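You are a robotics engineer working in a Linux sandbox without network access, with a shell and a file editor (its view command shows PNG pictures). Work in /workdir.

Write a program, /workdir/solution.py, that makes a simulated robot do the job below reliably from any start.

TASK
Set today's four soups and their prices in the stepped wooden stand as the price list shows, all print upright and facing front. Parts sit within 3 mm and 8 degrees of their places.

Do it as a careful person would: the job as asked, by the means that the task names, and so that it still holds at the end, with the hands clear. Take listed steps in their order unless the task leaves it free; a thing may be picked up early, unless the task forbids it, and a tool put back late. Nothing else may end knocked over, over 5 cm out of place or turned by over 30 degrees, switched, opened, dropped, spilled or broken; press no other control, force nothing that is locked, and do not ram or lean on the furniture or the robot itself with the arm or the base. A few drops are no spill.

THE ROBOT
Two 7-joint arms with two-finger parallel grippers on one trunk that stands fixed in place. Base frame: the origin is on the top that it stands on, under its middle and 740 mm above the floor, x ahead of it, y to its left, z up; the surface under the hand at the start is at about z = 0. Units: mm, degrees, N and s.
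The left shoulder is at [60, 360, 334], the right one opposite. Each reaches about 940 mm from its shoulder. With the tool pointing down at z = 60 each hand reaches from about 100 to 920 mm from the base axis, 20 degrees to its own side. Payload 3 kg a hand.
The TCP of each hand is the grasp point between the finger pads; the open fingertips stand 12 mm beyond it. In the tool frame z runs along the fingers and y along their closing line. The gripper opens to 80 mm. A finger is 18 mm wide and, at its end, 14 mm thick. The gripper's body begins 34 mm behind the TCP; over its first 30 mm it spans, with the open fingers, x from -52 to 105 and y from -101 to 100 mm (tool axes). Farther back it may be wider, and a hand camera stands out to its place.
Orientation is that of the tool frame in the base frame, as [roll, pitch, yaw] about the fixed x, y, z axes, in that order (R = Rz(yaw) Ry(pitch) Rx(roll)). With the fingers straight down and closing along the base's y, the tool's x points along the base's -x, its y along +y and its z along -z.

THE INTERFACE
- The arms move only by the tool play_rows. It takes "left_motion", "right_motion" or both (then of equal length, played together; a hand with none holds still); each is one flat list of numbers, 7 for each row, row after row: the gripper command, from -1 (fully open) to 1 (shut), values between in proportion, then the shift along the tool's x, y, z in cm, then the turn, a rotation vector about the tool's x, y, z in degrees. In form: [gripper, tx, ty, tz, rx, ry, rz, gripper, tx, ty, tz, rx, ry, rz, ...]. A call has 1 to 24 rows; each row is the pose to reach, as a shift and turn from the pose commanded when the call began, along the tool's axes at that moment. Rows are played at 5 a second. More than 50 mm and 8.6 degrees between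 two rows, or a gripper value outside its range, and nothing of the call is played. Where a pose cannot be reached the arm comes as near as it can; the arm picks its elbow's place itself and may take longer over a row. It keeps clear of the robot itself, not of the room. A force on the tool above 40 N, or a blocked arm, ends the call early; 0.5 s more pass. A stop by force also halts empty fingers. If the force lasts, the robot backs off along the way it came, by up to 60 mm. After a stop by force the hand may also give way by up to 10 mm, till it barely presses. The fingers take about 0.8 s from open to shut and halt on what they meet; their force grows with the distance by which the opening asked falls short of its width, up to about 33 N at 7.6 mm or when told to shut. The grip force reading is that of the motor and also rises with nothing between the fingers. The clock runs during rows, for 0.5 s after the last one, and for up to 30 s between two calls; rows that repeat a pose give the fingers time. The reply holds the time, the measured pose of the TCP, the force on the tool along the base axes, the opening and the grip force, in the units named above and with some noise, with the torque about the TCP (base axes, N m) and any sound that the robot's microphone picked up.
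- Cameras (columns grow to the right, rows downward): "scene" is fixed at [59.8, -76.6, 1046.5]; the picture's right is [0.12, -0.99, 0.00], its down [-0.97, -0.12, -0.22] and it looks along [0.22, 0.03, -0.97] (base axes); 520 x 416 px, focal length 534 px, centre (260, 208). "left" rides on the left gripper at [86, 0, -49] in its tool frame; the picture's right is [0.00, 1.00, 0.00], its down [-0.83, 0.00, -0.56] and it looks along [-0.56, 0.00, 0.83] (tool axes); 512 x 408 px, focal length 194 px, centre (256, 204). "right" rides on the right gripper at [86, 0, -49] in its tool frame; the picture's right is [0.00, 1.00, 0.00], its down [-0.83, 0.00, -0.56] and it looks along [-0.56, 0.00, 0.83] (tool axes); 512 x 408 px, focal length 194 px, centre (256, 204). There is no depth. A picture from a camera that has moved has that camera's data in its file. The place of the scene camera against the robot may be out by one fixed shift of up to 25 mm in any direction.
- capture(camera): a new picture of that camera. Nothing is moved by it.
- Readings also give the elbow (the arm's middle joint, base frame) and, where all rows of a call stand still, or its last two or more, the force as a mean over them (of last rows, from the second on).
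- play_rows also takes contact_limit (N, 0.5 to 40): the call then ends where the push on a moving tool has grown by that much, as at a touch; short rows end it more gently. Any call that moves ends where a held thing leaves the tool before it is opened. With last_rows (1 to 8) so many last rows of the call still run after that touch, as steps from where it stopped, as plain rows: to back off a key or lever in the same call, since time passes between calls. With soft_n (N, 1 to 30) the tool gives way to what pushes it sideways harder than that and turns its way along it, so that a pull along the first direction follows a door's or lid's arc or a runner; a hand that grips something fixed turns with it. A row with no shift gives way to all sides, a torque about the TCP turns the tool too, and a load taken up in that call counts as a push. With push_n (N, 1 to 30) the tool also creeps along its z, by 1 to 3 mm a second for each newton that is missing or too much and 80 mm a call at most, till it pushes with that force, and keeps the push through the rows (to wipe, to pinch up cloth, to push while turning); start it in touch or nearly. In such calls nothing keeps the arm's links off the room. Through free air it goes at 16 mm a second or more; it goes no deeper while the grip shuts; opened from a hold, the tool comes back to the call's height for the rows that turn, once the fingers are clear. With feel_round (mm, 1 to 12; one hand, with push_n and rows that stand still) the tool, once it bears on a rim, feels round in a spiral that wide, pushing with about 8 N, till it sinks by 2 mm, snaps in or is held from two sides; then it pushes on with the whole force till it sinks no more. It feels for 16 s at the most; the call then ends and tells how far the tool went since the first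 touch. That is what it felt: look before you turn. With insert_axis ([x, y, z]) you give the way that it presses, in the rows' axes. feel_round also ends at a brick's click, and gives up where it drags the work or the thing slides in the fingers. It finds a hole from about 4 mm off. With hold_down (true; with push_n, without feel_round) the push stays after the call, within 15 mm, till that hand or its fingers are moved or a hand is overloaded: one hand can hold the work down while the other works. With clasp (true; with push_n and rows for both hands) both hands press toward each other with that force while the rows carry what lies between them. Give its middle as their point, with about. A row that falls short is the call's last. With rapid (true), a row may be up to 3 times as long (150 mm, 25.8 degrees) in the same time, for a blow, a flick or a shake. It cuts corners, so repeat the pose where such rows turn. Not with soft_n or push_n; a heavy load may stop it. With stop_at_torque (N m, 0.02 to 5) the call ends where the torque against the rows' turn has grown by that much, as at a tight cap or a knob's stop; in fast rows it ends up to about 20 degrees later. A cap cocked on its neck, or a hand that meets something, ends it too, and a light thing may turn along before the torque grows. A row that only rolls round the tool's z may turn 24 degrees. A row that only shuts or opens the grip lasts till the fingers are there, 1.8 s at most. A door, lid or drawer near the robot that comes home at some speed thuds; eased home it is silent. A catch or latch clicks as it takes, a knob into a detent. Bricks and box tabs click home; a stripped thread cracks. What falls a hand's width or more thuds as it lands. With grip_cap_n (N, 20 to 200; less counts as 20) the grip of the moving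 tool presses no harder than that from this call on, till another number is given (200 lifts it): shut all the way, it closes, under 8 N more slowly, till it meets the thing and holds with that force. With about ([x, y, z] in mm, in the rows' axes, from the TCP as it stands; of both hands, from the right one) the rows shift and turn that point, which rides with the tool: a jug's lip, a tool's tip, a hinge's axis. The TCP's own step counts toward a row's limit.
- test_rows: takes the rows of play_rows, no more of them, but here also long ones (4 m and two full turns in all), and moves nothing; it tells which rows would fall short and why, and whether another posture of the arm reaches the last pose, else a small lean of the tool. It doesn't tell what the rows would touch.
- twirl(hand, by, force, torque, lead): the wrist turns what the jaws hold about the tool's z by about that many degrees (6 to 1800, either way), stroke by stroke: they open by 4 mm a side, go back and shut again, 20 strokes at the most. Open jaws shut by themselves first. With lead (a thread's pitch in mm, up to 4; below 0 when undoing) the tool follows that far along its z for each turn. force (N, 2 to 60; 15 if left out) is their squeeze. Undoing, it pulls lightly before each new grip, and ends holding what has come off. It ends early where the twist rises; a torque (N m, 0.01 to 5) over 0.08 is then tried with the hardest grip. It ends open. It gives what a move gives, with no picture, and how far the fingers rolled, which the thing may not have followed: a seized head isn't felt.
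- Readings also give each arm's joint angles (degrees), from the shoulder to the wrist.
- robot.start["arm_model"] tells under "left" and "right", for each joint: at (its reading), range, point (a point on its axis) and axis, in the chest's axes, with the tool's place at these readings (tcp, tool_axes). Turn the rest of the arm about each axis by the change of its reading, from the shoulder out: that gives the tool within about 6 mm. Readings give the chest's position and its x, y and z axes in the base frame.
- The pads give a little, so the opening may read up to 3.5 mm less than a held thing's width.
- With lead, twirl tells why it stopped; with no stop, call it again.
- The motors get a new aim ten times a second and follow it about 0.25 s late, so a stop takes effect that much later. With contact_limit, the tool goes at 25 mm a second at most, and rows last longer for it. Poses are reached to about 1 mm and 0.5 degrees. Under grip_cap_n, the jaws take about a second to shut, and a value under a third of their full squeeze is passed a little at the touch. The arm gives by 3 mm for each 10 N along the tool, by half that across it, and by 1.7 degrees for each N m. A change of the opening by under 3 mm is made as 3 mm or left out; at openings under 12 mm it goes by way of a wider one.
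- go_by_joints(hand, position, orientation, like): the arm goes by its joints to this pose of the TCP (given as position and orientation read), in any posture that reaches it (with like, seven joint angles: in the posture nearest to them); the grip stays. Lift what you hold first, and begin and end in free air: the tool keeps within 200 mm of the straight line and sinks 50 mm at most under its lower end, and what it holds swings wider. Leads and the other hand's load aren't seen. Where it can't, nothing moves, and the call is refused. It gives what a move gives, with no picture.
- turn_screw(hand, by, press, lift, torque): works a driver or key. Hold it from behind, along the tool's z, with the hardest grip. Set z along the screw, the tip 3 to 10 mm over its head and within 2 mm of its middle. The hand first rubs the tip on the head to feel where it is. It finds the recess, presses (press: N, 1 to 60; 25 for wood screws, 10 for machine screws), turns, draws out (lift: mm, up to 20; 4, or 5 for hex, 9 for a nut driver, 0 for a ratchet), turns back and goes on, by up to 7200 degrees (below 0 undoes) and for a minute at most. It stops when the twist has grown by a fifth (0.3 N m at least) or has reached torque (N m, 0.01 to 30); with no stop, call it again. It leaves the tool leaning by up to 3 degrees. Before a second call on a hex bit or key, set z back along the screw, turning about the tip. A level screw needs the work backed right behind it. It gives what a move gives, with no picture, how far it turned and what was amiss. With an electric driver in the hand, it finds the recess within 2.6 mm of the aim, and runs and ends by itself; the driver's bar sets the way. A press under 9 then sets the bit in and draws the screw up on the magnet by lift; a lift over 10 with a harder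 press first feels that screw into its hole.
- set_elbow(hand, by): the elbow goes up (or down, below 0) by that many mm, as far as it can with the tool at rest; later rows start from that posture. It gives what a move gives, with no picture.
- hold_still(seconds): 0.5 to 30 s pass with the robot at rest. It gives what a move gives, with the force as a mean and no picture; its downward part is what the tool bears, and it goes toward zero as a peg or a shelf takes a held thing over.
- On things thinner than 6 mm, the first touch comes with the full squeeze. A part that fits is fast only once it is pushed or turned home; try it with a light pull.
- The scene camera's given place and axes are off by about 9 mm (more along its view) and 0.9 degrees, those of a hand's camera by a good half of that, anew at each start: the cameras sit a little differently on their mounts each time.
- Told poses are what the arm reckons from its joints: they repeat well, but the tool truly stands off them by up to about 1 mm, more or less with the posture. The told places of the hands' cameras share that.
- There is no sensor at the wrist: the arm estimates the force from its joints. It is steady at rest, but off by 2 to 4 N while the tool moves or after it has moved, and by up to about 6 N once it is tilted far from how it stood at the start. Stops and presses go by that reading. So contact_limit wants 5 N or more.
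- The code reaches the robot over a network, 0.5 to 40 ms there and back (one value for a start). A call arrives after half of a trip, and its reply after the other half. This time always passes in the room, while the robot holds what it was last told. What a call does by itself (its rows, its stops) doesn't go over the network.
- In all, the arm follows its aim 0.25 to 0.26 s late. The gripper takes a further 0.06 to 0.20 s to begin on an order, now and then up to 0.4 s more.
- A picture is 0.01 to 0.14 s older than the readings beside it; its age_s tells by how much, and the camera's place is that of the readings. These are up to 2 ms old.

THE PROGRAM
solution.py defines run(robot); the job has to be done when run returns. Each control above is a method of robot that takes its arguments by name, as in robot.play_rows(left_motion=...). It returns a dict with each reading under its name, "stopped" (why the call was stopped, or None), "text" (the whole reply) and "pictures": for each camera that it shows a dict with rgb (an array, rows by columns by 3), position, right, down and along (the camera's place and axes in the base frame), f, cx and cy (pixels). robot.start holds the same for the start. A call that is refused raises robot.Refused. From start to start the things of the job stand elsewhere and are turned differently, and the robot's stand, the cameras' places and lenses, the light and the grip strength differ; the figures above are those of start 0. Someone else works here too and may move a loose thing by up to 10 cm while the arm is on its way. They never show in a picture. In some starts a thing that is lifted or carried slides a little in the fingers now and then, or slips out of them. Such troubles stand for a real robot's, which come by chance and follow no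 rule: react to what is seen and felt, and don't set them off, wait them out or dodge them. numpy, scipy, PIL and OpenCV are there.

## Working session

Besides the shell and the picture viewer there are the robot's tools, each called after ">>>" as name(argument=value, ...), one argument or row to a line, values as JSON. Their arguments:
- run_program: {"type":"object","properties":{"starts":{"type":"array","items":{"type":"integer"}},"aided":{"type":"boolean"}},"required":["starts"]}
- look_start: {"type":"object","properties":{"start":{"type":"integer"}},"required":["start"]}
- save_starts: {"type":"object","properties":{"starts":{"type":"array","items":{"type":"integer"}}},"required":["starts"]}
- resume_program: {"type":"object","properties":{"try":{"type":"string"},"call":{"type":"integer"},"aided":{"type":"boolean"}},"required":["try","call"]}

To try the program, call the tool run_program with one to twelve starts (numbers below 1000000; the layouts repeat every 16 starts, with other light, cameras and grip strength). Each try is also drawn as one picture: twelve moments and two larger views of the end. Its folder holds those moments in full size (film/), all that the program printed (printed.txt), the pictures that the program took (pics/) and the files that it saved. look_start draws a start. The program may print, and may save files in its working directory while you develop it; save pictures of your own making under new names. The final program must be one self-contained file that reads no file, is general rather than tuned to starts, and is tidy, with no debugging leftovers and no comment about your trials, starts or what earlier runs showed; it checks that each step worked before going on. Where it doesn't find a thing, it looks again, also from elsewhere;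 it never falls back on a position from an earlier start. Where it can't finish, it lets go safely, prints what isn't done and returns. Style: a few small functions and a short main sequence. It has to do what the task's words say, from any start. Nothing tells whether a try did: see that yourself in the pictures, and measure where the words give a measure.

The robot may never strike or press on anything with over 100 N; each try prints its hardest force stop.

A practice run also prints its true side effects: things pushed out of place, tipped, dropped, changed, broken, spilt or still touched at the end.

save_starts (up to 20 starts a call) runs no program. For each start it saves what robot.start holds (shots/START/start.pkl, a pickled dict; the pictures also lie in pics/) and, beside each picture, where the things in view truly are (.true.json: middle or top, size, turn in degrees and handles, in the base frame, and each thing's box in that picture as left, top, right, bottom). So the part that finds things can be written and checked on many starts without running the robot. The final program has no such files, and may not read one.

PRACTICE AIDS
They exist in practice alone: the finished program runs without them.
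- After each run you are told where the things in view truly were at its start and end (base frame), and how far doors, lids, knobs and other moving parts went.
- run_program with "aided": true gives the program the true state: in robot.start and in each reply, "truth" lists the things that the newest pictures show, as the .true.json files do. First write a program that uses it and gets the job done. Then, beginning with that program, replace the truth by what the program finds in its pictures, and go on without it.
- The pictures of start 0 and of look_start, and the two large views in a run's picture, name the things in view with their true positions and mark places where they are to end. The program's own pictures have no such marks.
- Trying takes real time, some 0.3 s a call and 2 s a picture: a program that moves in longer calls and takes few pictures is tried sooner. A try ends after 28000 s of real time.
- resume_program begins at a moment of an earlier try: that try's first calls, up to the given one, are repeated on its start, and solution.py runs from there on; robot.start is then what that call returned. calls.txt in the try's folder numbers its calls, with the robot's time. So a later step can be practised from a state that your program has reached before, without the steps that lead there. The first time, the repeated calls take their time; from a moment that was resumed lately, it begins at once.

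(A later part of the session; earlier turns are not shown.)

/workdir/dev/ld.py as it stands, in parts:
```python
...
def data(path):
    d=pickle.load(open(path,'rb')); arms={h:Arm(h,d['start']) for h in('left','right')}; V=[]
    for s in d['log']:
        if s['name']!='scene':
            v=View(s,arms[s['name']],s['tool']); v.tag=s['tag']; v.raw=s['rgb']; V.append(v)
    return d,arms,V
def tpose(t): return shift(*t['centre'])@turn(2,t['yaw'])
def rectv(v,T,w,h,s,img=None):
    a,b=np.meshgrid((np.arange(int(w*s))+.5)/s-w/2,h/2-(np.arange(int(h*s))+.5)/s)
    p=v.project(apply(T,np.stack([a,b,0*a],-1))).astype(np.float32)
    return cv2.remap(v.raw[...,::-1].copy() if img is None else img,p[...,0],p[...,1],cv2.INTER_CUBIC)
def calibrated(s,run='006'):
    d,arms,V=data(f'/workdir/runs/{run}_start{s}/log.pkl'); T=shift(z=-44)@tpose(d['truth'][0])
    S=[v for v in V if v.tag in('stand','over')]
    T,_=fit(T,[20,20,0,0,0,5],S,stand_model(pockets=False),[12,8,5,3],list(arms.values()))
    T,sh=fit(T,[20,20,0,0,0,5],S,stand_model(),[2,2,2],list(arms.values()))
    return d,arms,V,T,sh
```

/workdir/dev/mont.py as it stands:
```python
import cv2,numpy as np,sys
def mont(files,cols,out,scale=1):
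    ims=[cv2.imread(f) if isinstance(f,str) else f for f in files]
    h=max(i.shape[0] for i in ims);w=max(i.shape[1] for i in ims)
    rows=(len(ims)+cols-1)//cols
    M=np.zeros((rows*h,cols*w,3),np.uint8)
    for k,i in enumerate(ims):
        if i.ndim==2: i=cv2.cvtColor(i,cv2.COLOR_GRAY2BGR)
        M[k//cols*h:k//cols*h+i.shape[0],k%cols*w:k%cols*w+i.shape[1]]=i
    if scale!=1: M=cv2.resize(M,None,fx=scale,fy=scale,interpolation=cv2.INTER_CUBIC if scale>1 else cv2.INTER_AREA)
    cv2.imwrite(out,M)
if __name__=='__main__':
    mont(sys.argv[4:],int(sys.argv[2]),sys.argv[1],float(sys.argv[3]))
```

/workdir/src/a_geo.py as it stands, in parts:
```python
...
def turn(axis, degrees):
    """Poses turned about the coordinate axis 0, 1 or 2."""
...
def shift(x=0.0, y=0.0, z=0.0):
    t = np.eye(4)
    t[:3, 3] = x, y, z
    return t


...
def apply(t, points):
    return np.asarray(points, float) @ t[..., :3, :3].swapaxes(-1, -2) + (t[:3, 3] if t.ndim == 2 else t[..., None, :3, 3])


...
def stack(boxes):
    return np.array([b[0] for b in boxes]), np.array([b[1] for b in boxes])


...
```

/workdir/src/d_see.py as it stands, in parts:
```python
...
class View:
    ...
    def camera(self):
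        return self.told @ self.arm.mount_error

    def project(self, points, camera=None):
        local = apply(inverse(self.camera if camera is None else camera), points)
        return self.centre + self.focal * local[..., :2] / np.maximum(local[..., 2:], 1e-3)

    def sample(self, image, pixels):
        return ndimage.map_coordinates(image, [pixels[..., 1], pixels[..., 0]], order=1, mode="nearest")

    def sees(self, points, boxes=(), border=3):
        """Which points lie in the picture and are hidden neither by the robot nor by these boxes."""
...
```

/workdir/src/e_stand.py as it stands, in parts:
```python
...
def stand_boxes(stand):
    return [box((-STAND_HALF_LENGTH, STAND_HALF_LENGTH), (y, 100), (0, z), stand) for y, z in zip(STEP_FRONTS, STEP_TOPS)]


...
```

```bash
cd /workdir && cat > dev/t4.py <<'EOF'
from ld import *
d,arms,V=data('/workdir/runs/006_start18/log.pkl')
print([(v.tag,v.arm.name) for v in V])
mont([v.raw[...,::-1] for v in V if v.tag in('over','list')],3,'/workdir/dev/a.png')
for t in d['truth']: print(t)
EOF
cd dev && python t4.py
```

```text
[('over', 'left'), ('over', 'left'), ('stand', 'left'), ('stand', 'left'), ('stand', 'left'), ('stand', 'left'), ('list', 'left'), ('part', 'left'), ('part', 'left'), ('part', 'left'), ('part', 'left'), ('over', 'right'), ('over', 'right'), ('stand', 'right'), ('stand', 'right'), ('stand', 'right'), ('stand', 'right'), ('list', 'right'), ('part', 'right'), ('part', 'right'), ('part', 'right'), ('part', 'right')]
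{'name': 'price stand', 'centre': [358.0, -42.0, 44.0], 'size': [302.0, 200.0, 88.0], 'yaw': -91.0, 'tilt': 0, 'foot_top_z': [0.0, 88.0]}
{'name': 'clam chowder name bar', 'centre': [279.0, 304.0, 18.0], 'size': [125.0, 16.0, 36.0], 'yaw': -96.0, 'tilt': 0, 'foot_top_z': [0.0, 36.0]}
{'name': 'number one block', 'centre': [271.0, -434.0, 18.0], 'size': [24.0, 16.0, 36.0], 'yaw': 99.0, 'tilt': 0, 'foot_top_z': [0.0, 36.0]}
{'name': 'number two block', 'centre': [173.0, -178.0, 18.0], 'size': [24.0, 16.0, 36.0], 'yaw': 84.0, 'tilt': 0, 'foot_top_z': [0.0, 36.0]}
{'name': 'number nine block', 'centre': [219.0, -169.0, 18.0], 'size': [24.0, 16.0, 36.0], 'yaw': -31.0, 'tilt': 0, 'foot_top_z': [0.0, 36.0]}
{'name': 'number nine block', 'centre': [294.0, -502.0, 18.0], 'size': [24.0, 16.0, 36.0], 'yaw': 148.0, 'tilt': 0, 'foot_top_z': [0.0, 36.0]}
{'name': 'tomato basil name bar', 'centre': [118.0, -31.0, 18.0], 'size': [125.0, 16.0, 36.0], 'yaw': -179.0, 'tilt': 0, 'foot_top_z': [0.0, 36.0]}
{'name': 'number eight block', 'centre': [85.0, -166.0, 18.0], 'size': [24.0, 16.0, 36.0], 'yaw': 65.0, 'tilt': 0, 'foot_top_z': [0.0, 36.0]}
{'name': 'number four block', 'centre': [486.0, -532.0, 18.0], 'size': [24.0, 16.0, 36.0], 'yaw': 113.0, 'tilt': 0, 'foot_top_z': [0.0, 36.0]}
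{'name': 'tortilla name bar', 'centre': [401.0, 231.0, 18.0], 'size': [125.0, 16.0, 36.0], 'yaw': -100.0, 'tilt': 0, 'foot_top_z': [0.0, 36.0]}
{'name': 'number one block', 'centre': [388.0, -313.0, 18.0], 'size': [24.0, 16.0, 36.0], 'yaw': -125.0, 'tilt': 0, 'foot_top_z': [0.0, 36.0]}
{'name': 'number zero block', 'centre': [521.0, -328.0, 18.0], 'size': [24.0, 16.0, 36.0], 'yaw': 137.0, 'tilt': 0, 'foot_top_z': [0.0, 36.0]}
{'name': 'number four block', 'centre': [151.0, -235.0, 18.0], 'size': [24.0, 16.0, 36.0], 'yaw': -166.0, 'tilt': 0, 'foot_top_z': [0.0, 36.0]}
{'name': 'number nine block', 'centre': [189.0, -112.0, 18.0], 'size': [24.0, 16.0, 36.0], 'yaw': 142.0, 'tilt': 0, 'foot_top_z': [0.0, 36.0]}
{'name': 'black bean name bar', 'centre': [161.0, 85.0, 18.0], 'size': [125.0, 16.0, 36.0], 'yaw': 32.0, 'tilt': 0, 'foot_top_z': [0.0, 36.0]}
{'name': 'number nine block', 'centre': [146.0, 11.0, 18.0], 'size': [24.0, 16.0, 36.0], 'yaw': -14.0, 'tilt': 0, 'foot_top_z': [0.0, 36.0]}
```

View /workdir/dev/a.png

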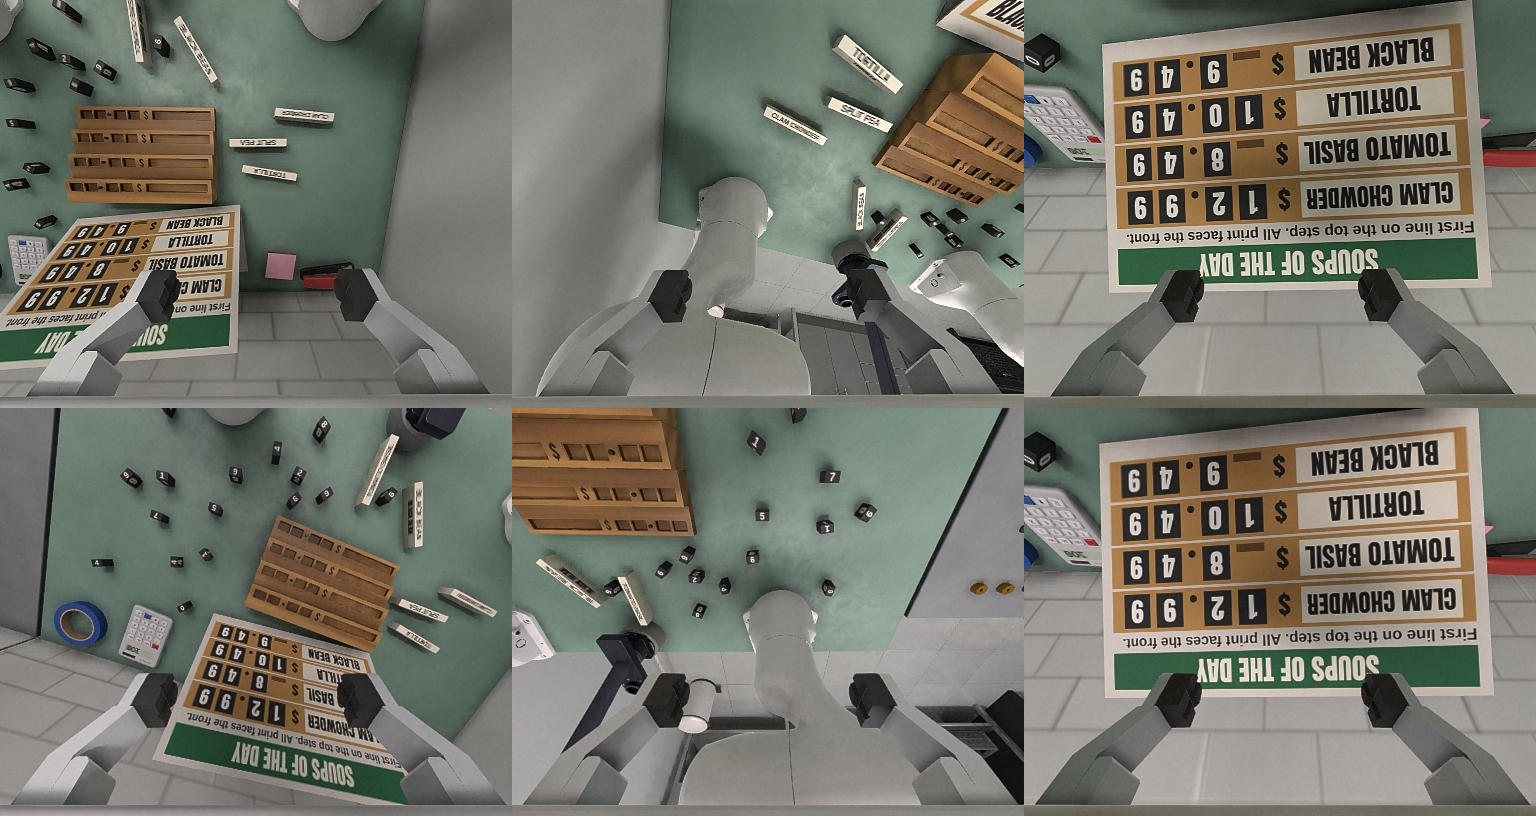

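View /workdir/start0/pics/000_scene.png

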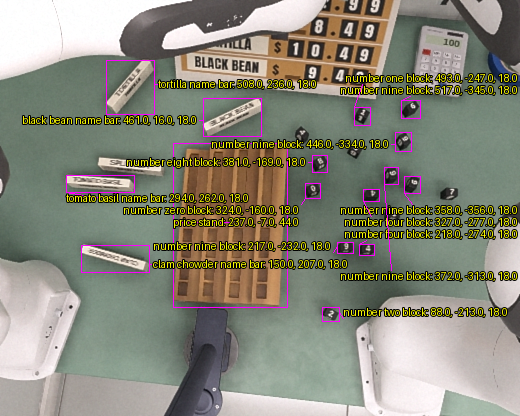

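```bash
cd /workdir/dev && cat > t5.py <<'EOF'
from ld import *
import pickle
cal={}
for s in range(16,24):
    d,arms,V,T,sh=calibrated(s); cal[s]=(T,{h:a.mount_error for h,a in arms.items()})
pickle.dump(cal,open('cal.pkl','wb'))
EOF
python t5.py; cat >> ld.py <<'EOF'
def cached(s):
    d,arms,V=data(f'/workdir/runs/006_start{s}/log.pkl'); T,me=pickle.load(open('/workdir/dev/cal.pkl','rb'))[s]
    for h in arms: arms[h].mount_error=me[h]
    return d,arms,V,T
EOF
cat > t6.py <<'EOF'
from ld import *
ims=[]
for s in range(16,24):
    d,arms,V,T=cached(s); row=[]
    for t in d['truth'][1:]:
        if 'block' not in t['name']: continue
        P=tpose(t); F=P@shift(y=-8)@turn(0,90); best=None
        for v in V:
            c=apply(F,[[0,0,0],[1,0,0],[0,1,0]]); p=v.project(c)
            if not v.sees(c,stand_boxes(T)).all() or (v.camera[:3,3]-c[0])@F[:3,2]<0: continue
            r=np.linalg.svd(p[1:]-p[0])[1][1]
            if best is None or r>best[0]: best=(r,v)
        if best: row.append((best[0],np.vstack([rectv(best[1],P@shift(z=18),30,22,3),rectv(best[1],F,30,42,3)])))
    row.sort(key=lambda r:-r[0]); ims+=[r[1] for r in row[:6]]; print([round(r[0],2) for r in row])
mont(ims,16,'a.png')
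EOF
python t6.py
```

```text
[np.float64(1.03), np.float64(0.93), np.float64(0.93), np.float64(0.85), np.float64(0.79), np.float64(0.76), np.float64(0.38), np.float64(0.33), np.float64(0.27), np.float64(0.15), np.float64(0.1), np.float64(0.08)]
[np.float64(0.64), np.float64(0.63), np.float64(0.57), np.float64(0.5), np.float64(0.42), np.float64(0.42), np.float64(0.42), np.float64(0.42), np.float64(0.14), np.float64(0.0)]
[np.float64(0.89), np.float64(0.74), np.float64(0.69), np.float64(0.67), np.float64(0.53), np.float64(0.46), np.float64(0.45), np.float64(0.41), np.float64(0.35), np.float64(0.08), np.float64(0.01)]
[np.float64(1.09), np.float64(1.02), np.float64(1.01), np.float64(0.71), np.float64(0.61), np.float64(0.5), np.float64(0.45), np.float64(0.44), np.float64(0.31), np.float64(0.25)]
[np.float64(0.67), np.float64(0.65), np.float64(0.64), np.float64(0.63), np.float64(0.57), np.float64(0.52), np.float64(0.42), np.float64(0.42), np.float64(0.38)]
[np.float64(0.78), np.float64(0.77), np.float64(0.76), np.float64(0.71), np.float64(0.63), np.float64(0.56), np.float64(0.55), np.float64(0.5), np.float64(0.4), np.float64(0.39), np.float64(0.15)]
[np.float64(0.95), np.float64(0.84), np.float64(0.75), np.float64(0.72), np.float64(0.69), np.float64(0.68), np.float64(0.68), np.float64(0.61), np.float64(0.52), np.float64(0.15), np.float64(0.05)]
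[np.float64(1.05), np.float64(0.7), np.float64(0.7), np.float64(0.69), np.float64(0.56), np.float64(0.51), np.float64(0.5), np.float64(0.32), np.float64(0.29), np.float64(0.26), np.float64(0.16)]
```

View /workdir/dev/a.png

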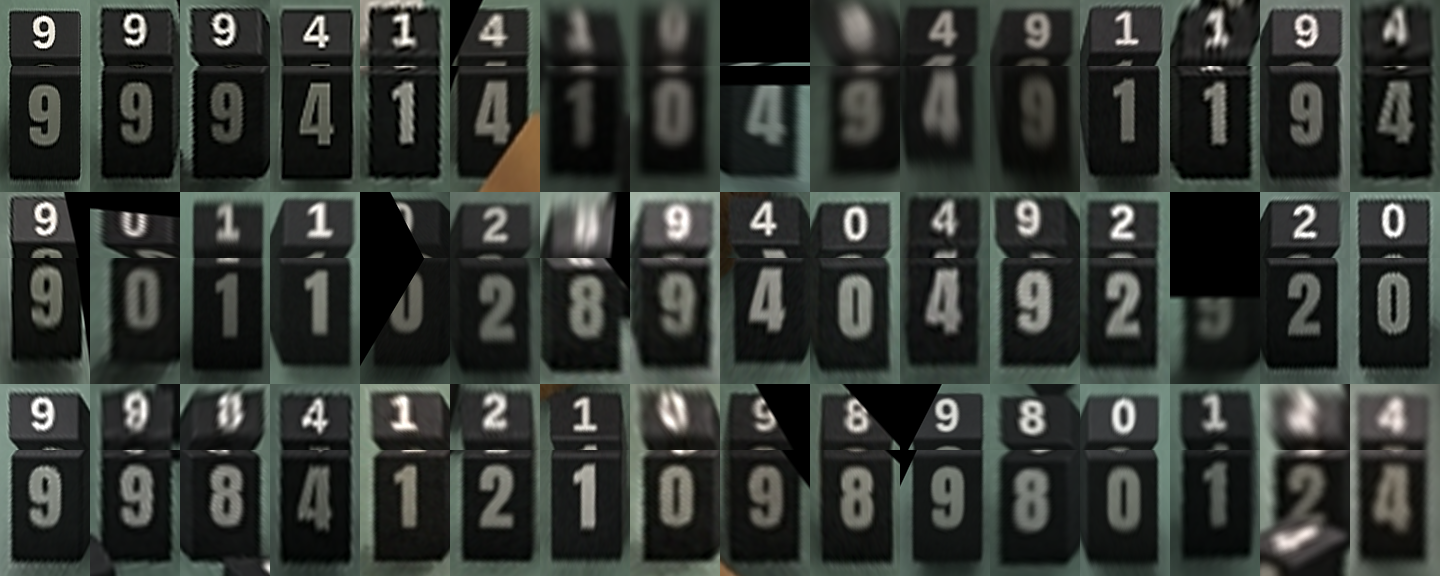

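```bash
cd /workdir/dev && cat > t7.py <<'EOF'
from ld import *
ims=[]
for s,k in ((16,0),(17,12),(19,11),(21,12),(22,0),(23,12)):
    d,arms,V,T=cached(s); O=[v for v in V if v.tag=='over']; v=O[2]
    r=np.clip(128+v.redness*700,0,255).astype(np.uint8)
    ims+=[v.raw[:270,:,::-1],r[:270]]
mont(ims,4,'a.png',0.85)
EOF
python t7.py
```

```text
(no output)
```

View /workdir/dev/a.png

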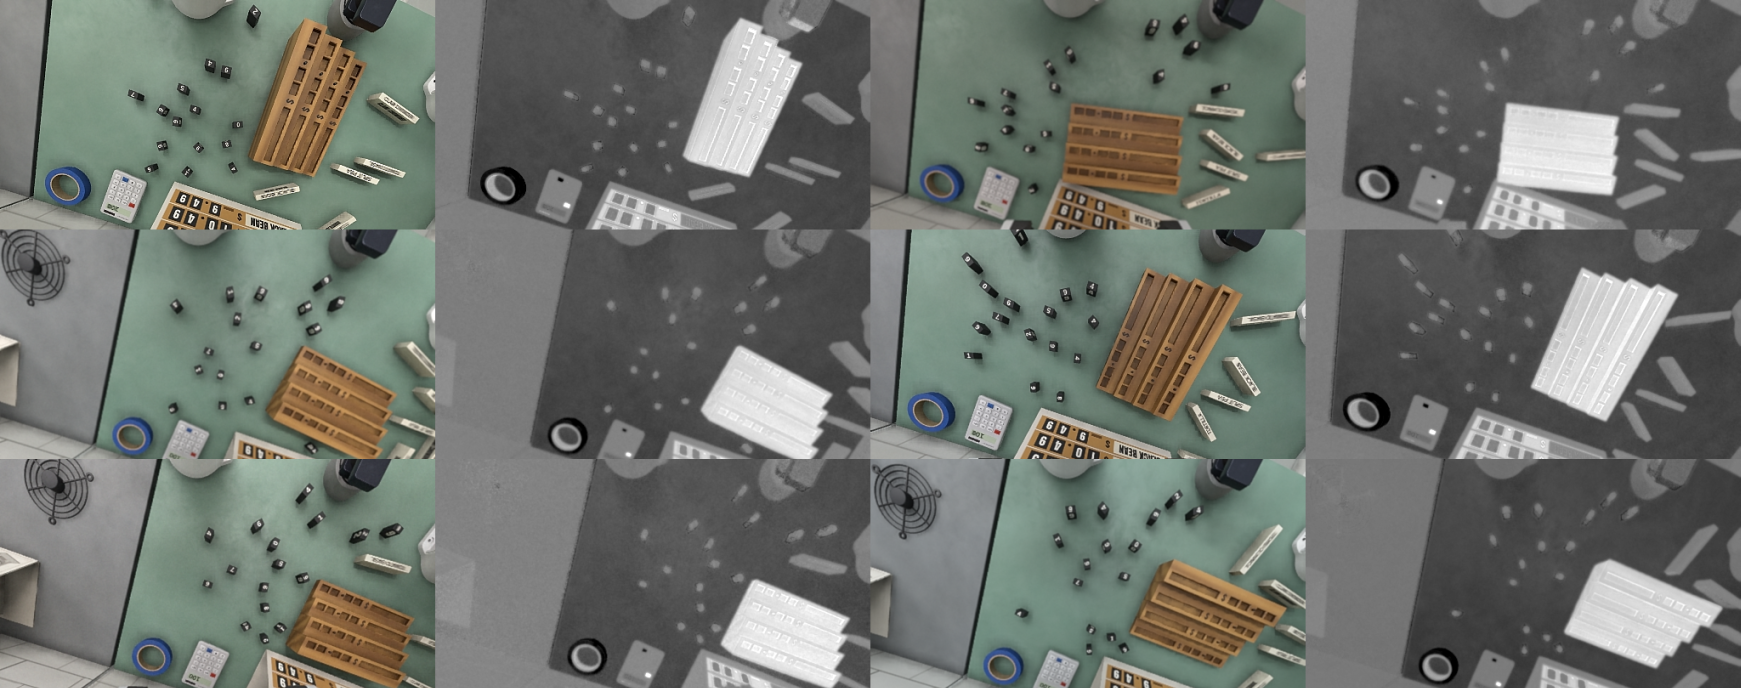

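```bash
cd /workdir/dev && cat > t8.py <<'EOF'
from ld import *
def tableness(v):
    g=-v.redness; g0=np.median(g[(g>0.05)&(g<0.2)])
    w=((g>0.7*g0)&(g<1.5*g0)).astype(np.float32)
    bg=cv2.GaussianBlur(v.grey*w,(0,0),9)/(cv2.GaussianBlur(w,(0,0),9)+1e-4)
    t=np.minimum(np.minimum(g/g0,(2.2-g/g0)),1.5*v.grey/(bg+1)-0.3)
    return np.clip(t,0,1).astype(np.float32)
X,Y=np.meshgrid(np.arange(800,-120,-2.),np.arange(800,-750,-2.),indexing='ij')
ims=[]
for s in (17,18,19,22):
    d,arms,V,T=cached(s); t0=time.time(); F=np.zeros(X.shape,np.float32)
    for v in V:
        if v.tag not in('over','stand'): continue
        t=tableness(v)
        for z in (3,18,33):
            p=v.project(np.stack([X,Y,0*X+z],-1)).astype(np.float32)
            F=np.maximum(F,cv2.remap(t,p[...,0],p[...,1],cv2.INTER_LINEAR))
    print(time.time()-t0)
    im=cv2.cvtColor((F*255).astype(np.uint8),cv2.COLOR_GRAY2BGR)
    for t in d['truth'][1:]:
        cv2.circle(im,(int((800-t['centre'][1])/2),int((800-t['centre'][0])/2)),1,(0,0,255),-1)
    ims.append(im)
mont(ims,2,'a.png')
EOF
python t8.py
```

```text
0.6608245372772217
0.5842008590698242
0.5750586986541748
0.6132755279541016
```

View /workdir/dev/a.png

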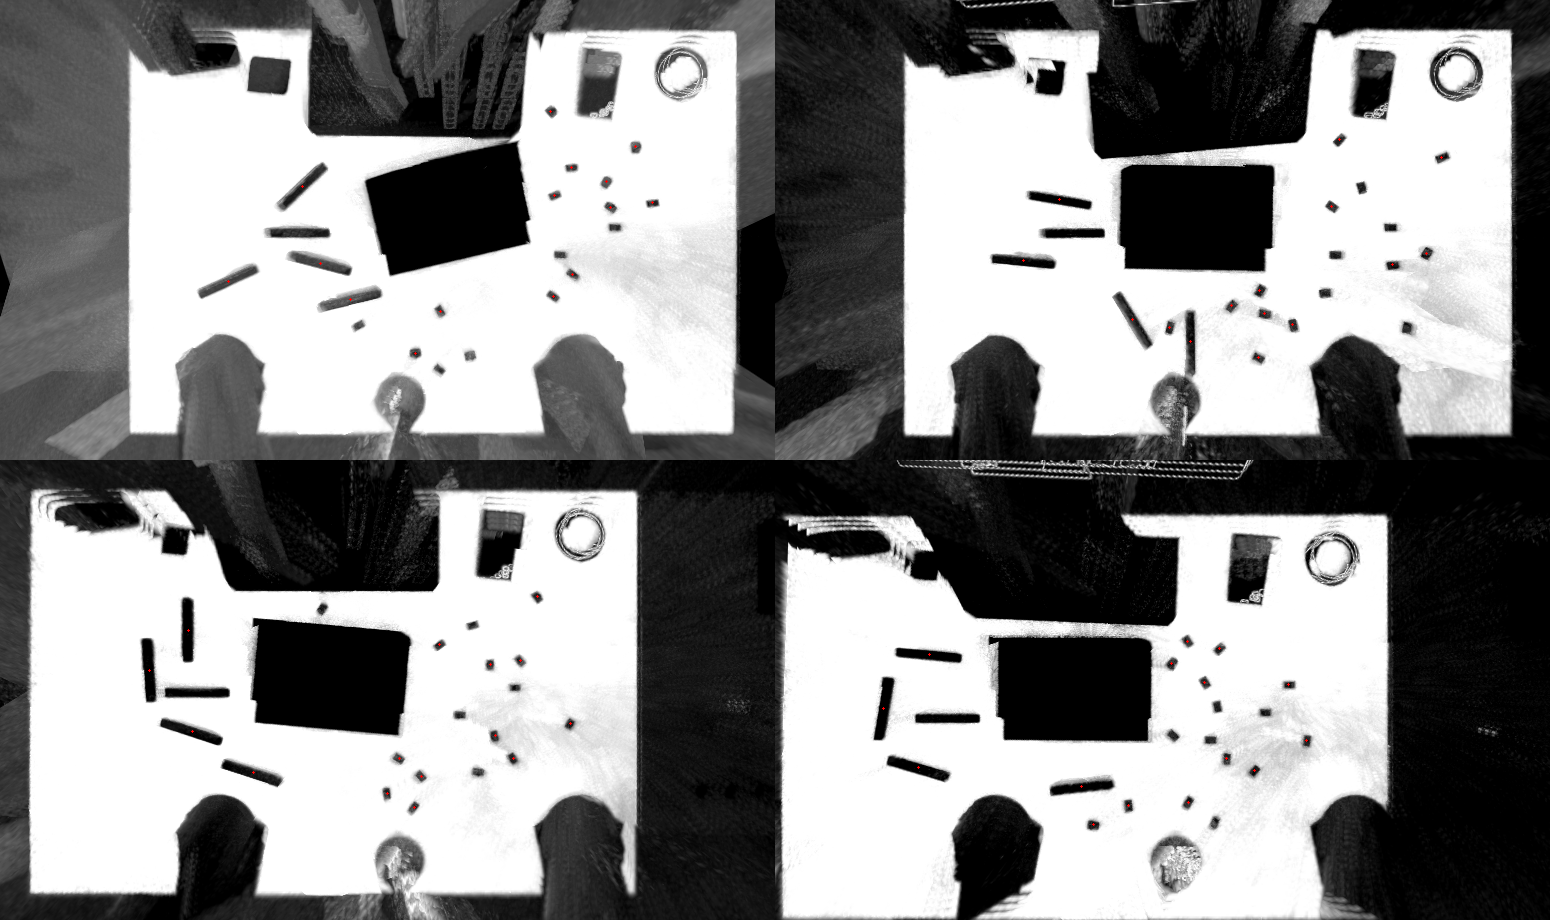

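```bash
cd /workdir/dev && cat > t9.py <<'EOF'
from ld import *
for s in range(16,24):
    d,arms,V,T=cached(s)
    for h in('left','right'):
        W=[v for v in V if v.arm.name==h]; out=[]
        for v in W:
            g=-v.redness; g0=np.median(g[(g>0.06)&(g<0.2)])
            root=np.median(np.r_[g[365:390,70:100].ravel(),g[365:390,412:442].ravel()]); strip=np.median(g[402:,50:460])
            bar=[];blk=[];side=[]
            for t in d['truth'][1:]:
                P=tpose(t)
                if 'bar' in t['name']:
                    p=apply(P,[(x,0,18) for x in np.linspace(-55,55,20)]); ok=v.sees(p,stand_boxes(T))
                    if ok.all(): bar.append(np.median(v.sample(g,v.project(p))))
                    p=apply(P,[(x,0,-5) for x in np.linspace(-55,55,20)]); ok=v.sees(p,stand_boxes(T))
                    if ok.all(): side.append(np.median(v.sample(g,v.project(p))))
            out.append((g0,root,strip,np.median(bar) if bar else np.nan,np.max(side) if side else np.nan))
        out=np.array(out)*100
        print(s,h,'table,root,strip,bartop,barside',np.nanmin(out,0).round(1),np.nanmax(out,0).round(1))
EOF
python t9.py 2>/dev/null
```

```text
16 left table,root,strip,bartop,barside [ 7.1 -0.8 -2.1 -2.4 -2.3] [ 7.6  1.2  7.3 -1.8 -1.6]
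16 right table,root,strip,bartop,barside [ 7.2  0.4 -1.1 -1.7 -1.6] [ 8.2  2.7  3.3 -1.4 -0.4]
17 left table,root,strip,bartop,barside [ 9.4  1.3 -0.1  0.3  0.9] [10.1  4.5  4.   0.7  3.2]
17 right table,root,strip,bartop,barside [ 6.6 -2.4 -2.1 -2.8 -2.7] [ 7.4  1.9  1.4 -2.7 -0.5]
18 left table,root,strip,bartop,barside [ 7.2 -0.3 -3.1 -2.3 -2. ] [ 7.8  2.   2.2 -1.8  0.7]
18 right table,root,strip,bartop,barside [ 6.7 -0.6 -3.8 -3.1 -2.9] [ 7.2  1.   2.6 -3.  -0.5]
19 left table,root,strip,bartop,barside [ 6.8 -2.4 -2.5 -3.  -2.3] [ 7.2  0.8  0.4 -2.6 -0.8]
19 right table,root,strip,bartop,barside [ 7.5  0.6 -0.2 -1.6 -0.4] [ 8.3  2.1  7.1 -1.4  0.5]
20 left table,root,strip,bartop,barside [ 8.7  0.5  0.  -0.7 -0.5] [ 9.4  3.3  3.2 -0.1  2. ]
20 right table,root,strip,bartop,barside [ 7.6 -0.4 -0.4 -1.6 -1.1] [ 8.5  2.8  2.6 -1.4 -0.6]
21 left table,root,strip,bartop,barside [ 7.  -0.2 -1.5 -2.5 -2.3] [ 7.4  1.3  7.3 -1.8 -0.5]
21 right table,root,strip,bartop,barside [ 7.7  0.  -0.1 -1.4 -0.4] [ 8.5  1.9 19.4 -1.3 -0. ]
22 left table,root,strip,bartop,barside [ 6.2 -3.6 -3.5 -4.1 -3.7] [11.  -0.8 -0.9 -3.6 -3.3]
22 right table,root,strip,bartop,barside [ 6.9 -0.1 -2.4 -2.2 -1.7] [ 7.6  1.4  1.8 -1.5 -0.8]
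23 left table,root,strip,bartop,barside [ 6.1 -2.  -3.9 -4.  -3.9] [ 6.5 -0.5 -0.7 -3.7 -2.2]
23 right table,root,strip,bartop,barside [ 8.3  1.5 -0.1 -0.4 -0.1] [ 9.4  3.3  4.3 -0.1  0.9]
```

```bash
cd /workdir
python - <<'EOF'
import pickle
d=pickle.load(open('/workdir/shots/0/start.pkl','rb'))
print(d['arm_model']['left']['range'], d['arm_model']['right']['range']); print(d.keys()); print(d['pictures']['left'].keys())
EOF
cd dev; cat > t10.py <<'EOF'
from ld import *
d,arms,V,T=cached(16)
v=[v for v in V if v.tag=='list'][0]
F=shift(510,-65)@turn(2,-90)@turn(0,60)
ims=[]
for s in (16,17,19,21):
    d,arms,V,T=cached(s)
    v=[v for v in V if v.tag=='list'][0]; ims.append(v.raw[...,::-1])
    print([t for t in d['start']['truth'] if 'list' in t['name']])
mont(ims,2,'a.png')
EOF
python t10.py; ls /workdir/shots/3/pics; python -c "
import json
for f in ('scene','left','right'):
    d=json.load(open('/workdir/shots/3/pics/000_%s.true.json'%f)); print(f,[ (t['name']) for t in (d if isinstance(d,list) else d['things'])])"
```

```text
[[-164.0, 164.0], [-99.0, 99.0], [-164.0, 164.0], [6.0, 174.0], [-164.0, 164.0], [-33.0, 179.0], [-209.0, 119.0]] [[-164.0, 164.0], [-99.0, 99.0], [-164.0, 164.0], [6.0, 174.0], [-164.0, 164.0], [-33.0, 179.0], [-209.0, 119.0]]
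dict_keys(['stopped', 'text', 'time', 'left_position', 'left_orientation', 'left_wrist_force', 'left_ft_torque', 'left_opening', 'left_grip_force', 'left_joint angles', 'left_elbow', 'right_position', 'right_orientation', 'right_wrist_force', 'right_ft_torque', 'right_opening', 'right_grip_force', 'right_joint angles', 'right_elbow', 'chest position', 'chest axes', 'pictures', 'arm_model'])
dict_keys(['position', 'right', 'down', 'along', 'f', 'cx', 'cy', 'age_s', 'rgb'])
[]
[]
[]
[]
000_left.json
000_left.png
000_left.true.json
000_right.json
000_right.png
000_right.true.json
000_scene.json
000_scene.png
000_scene.true.json
scene ['price stand', 'clam chowder name bar', 'number one block', 'number two block', 'number nine block', 'number nine block', 'tomato basil name bar', 'number eight block', 'number four block', 'number nine block', 'tortilla name bar', 'number one block', 'number zero block', 'number four block', 'number nine block', 'black bean name bar']
left ['price stand', 'clam chowder name bar', 'number one block', 'number two block', 'number nine block', 'number nine block', 'tomato basil name bar', 'number eight block', 'number four block', 'number nine block', 'tortilla name bar', 'number one block', 'number zero block', 'number four block', 'number nine block', 'black bean name bar']
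right ['price stand', 'clam chowder name bar', 'number one block', 'number two block', 'number nine block', 'number nine block', 'tomato basil name bar', 'number eight block', 'number four block', 'number nine block', 'tortilla name bar', 'number one block', 'number zero block', 'number four block', 'number nine block', 'black bean name bar']
```

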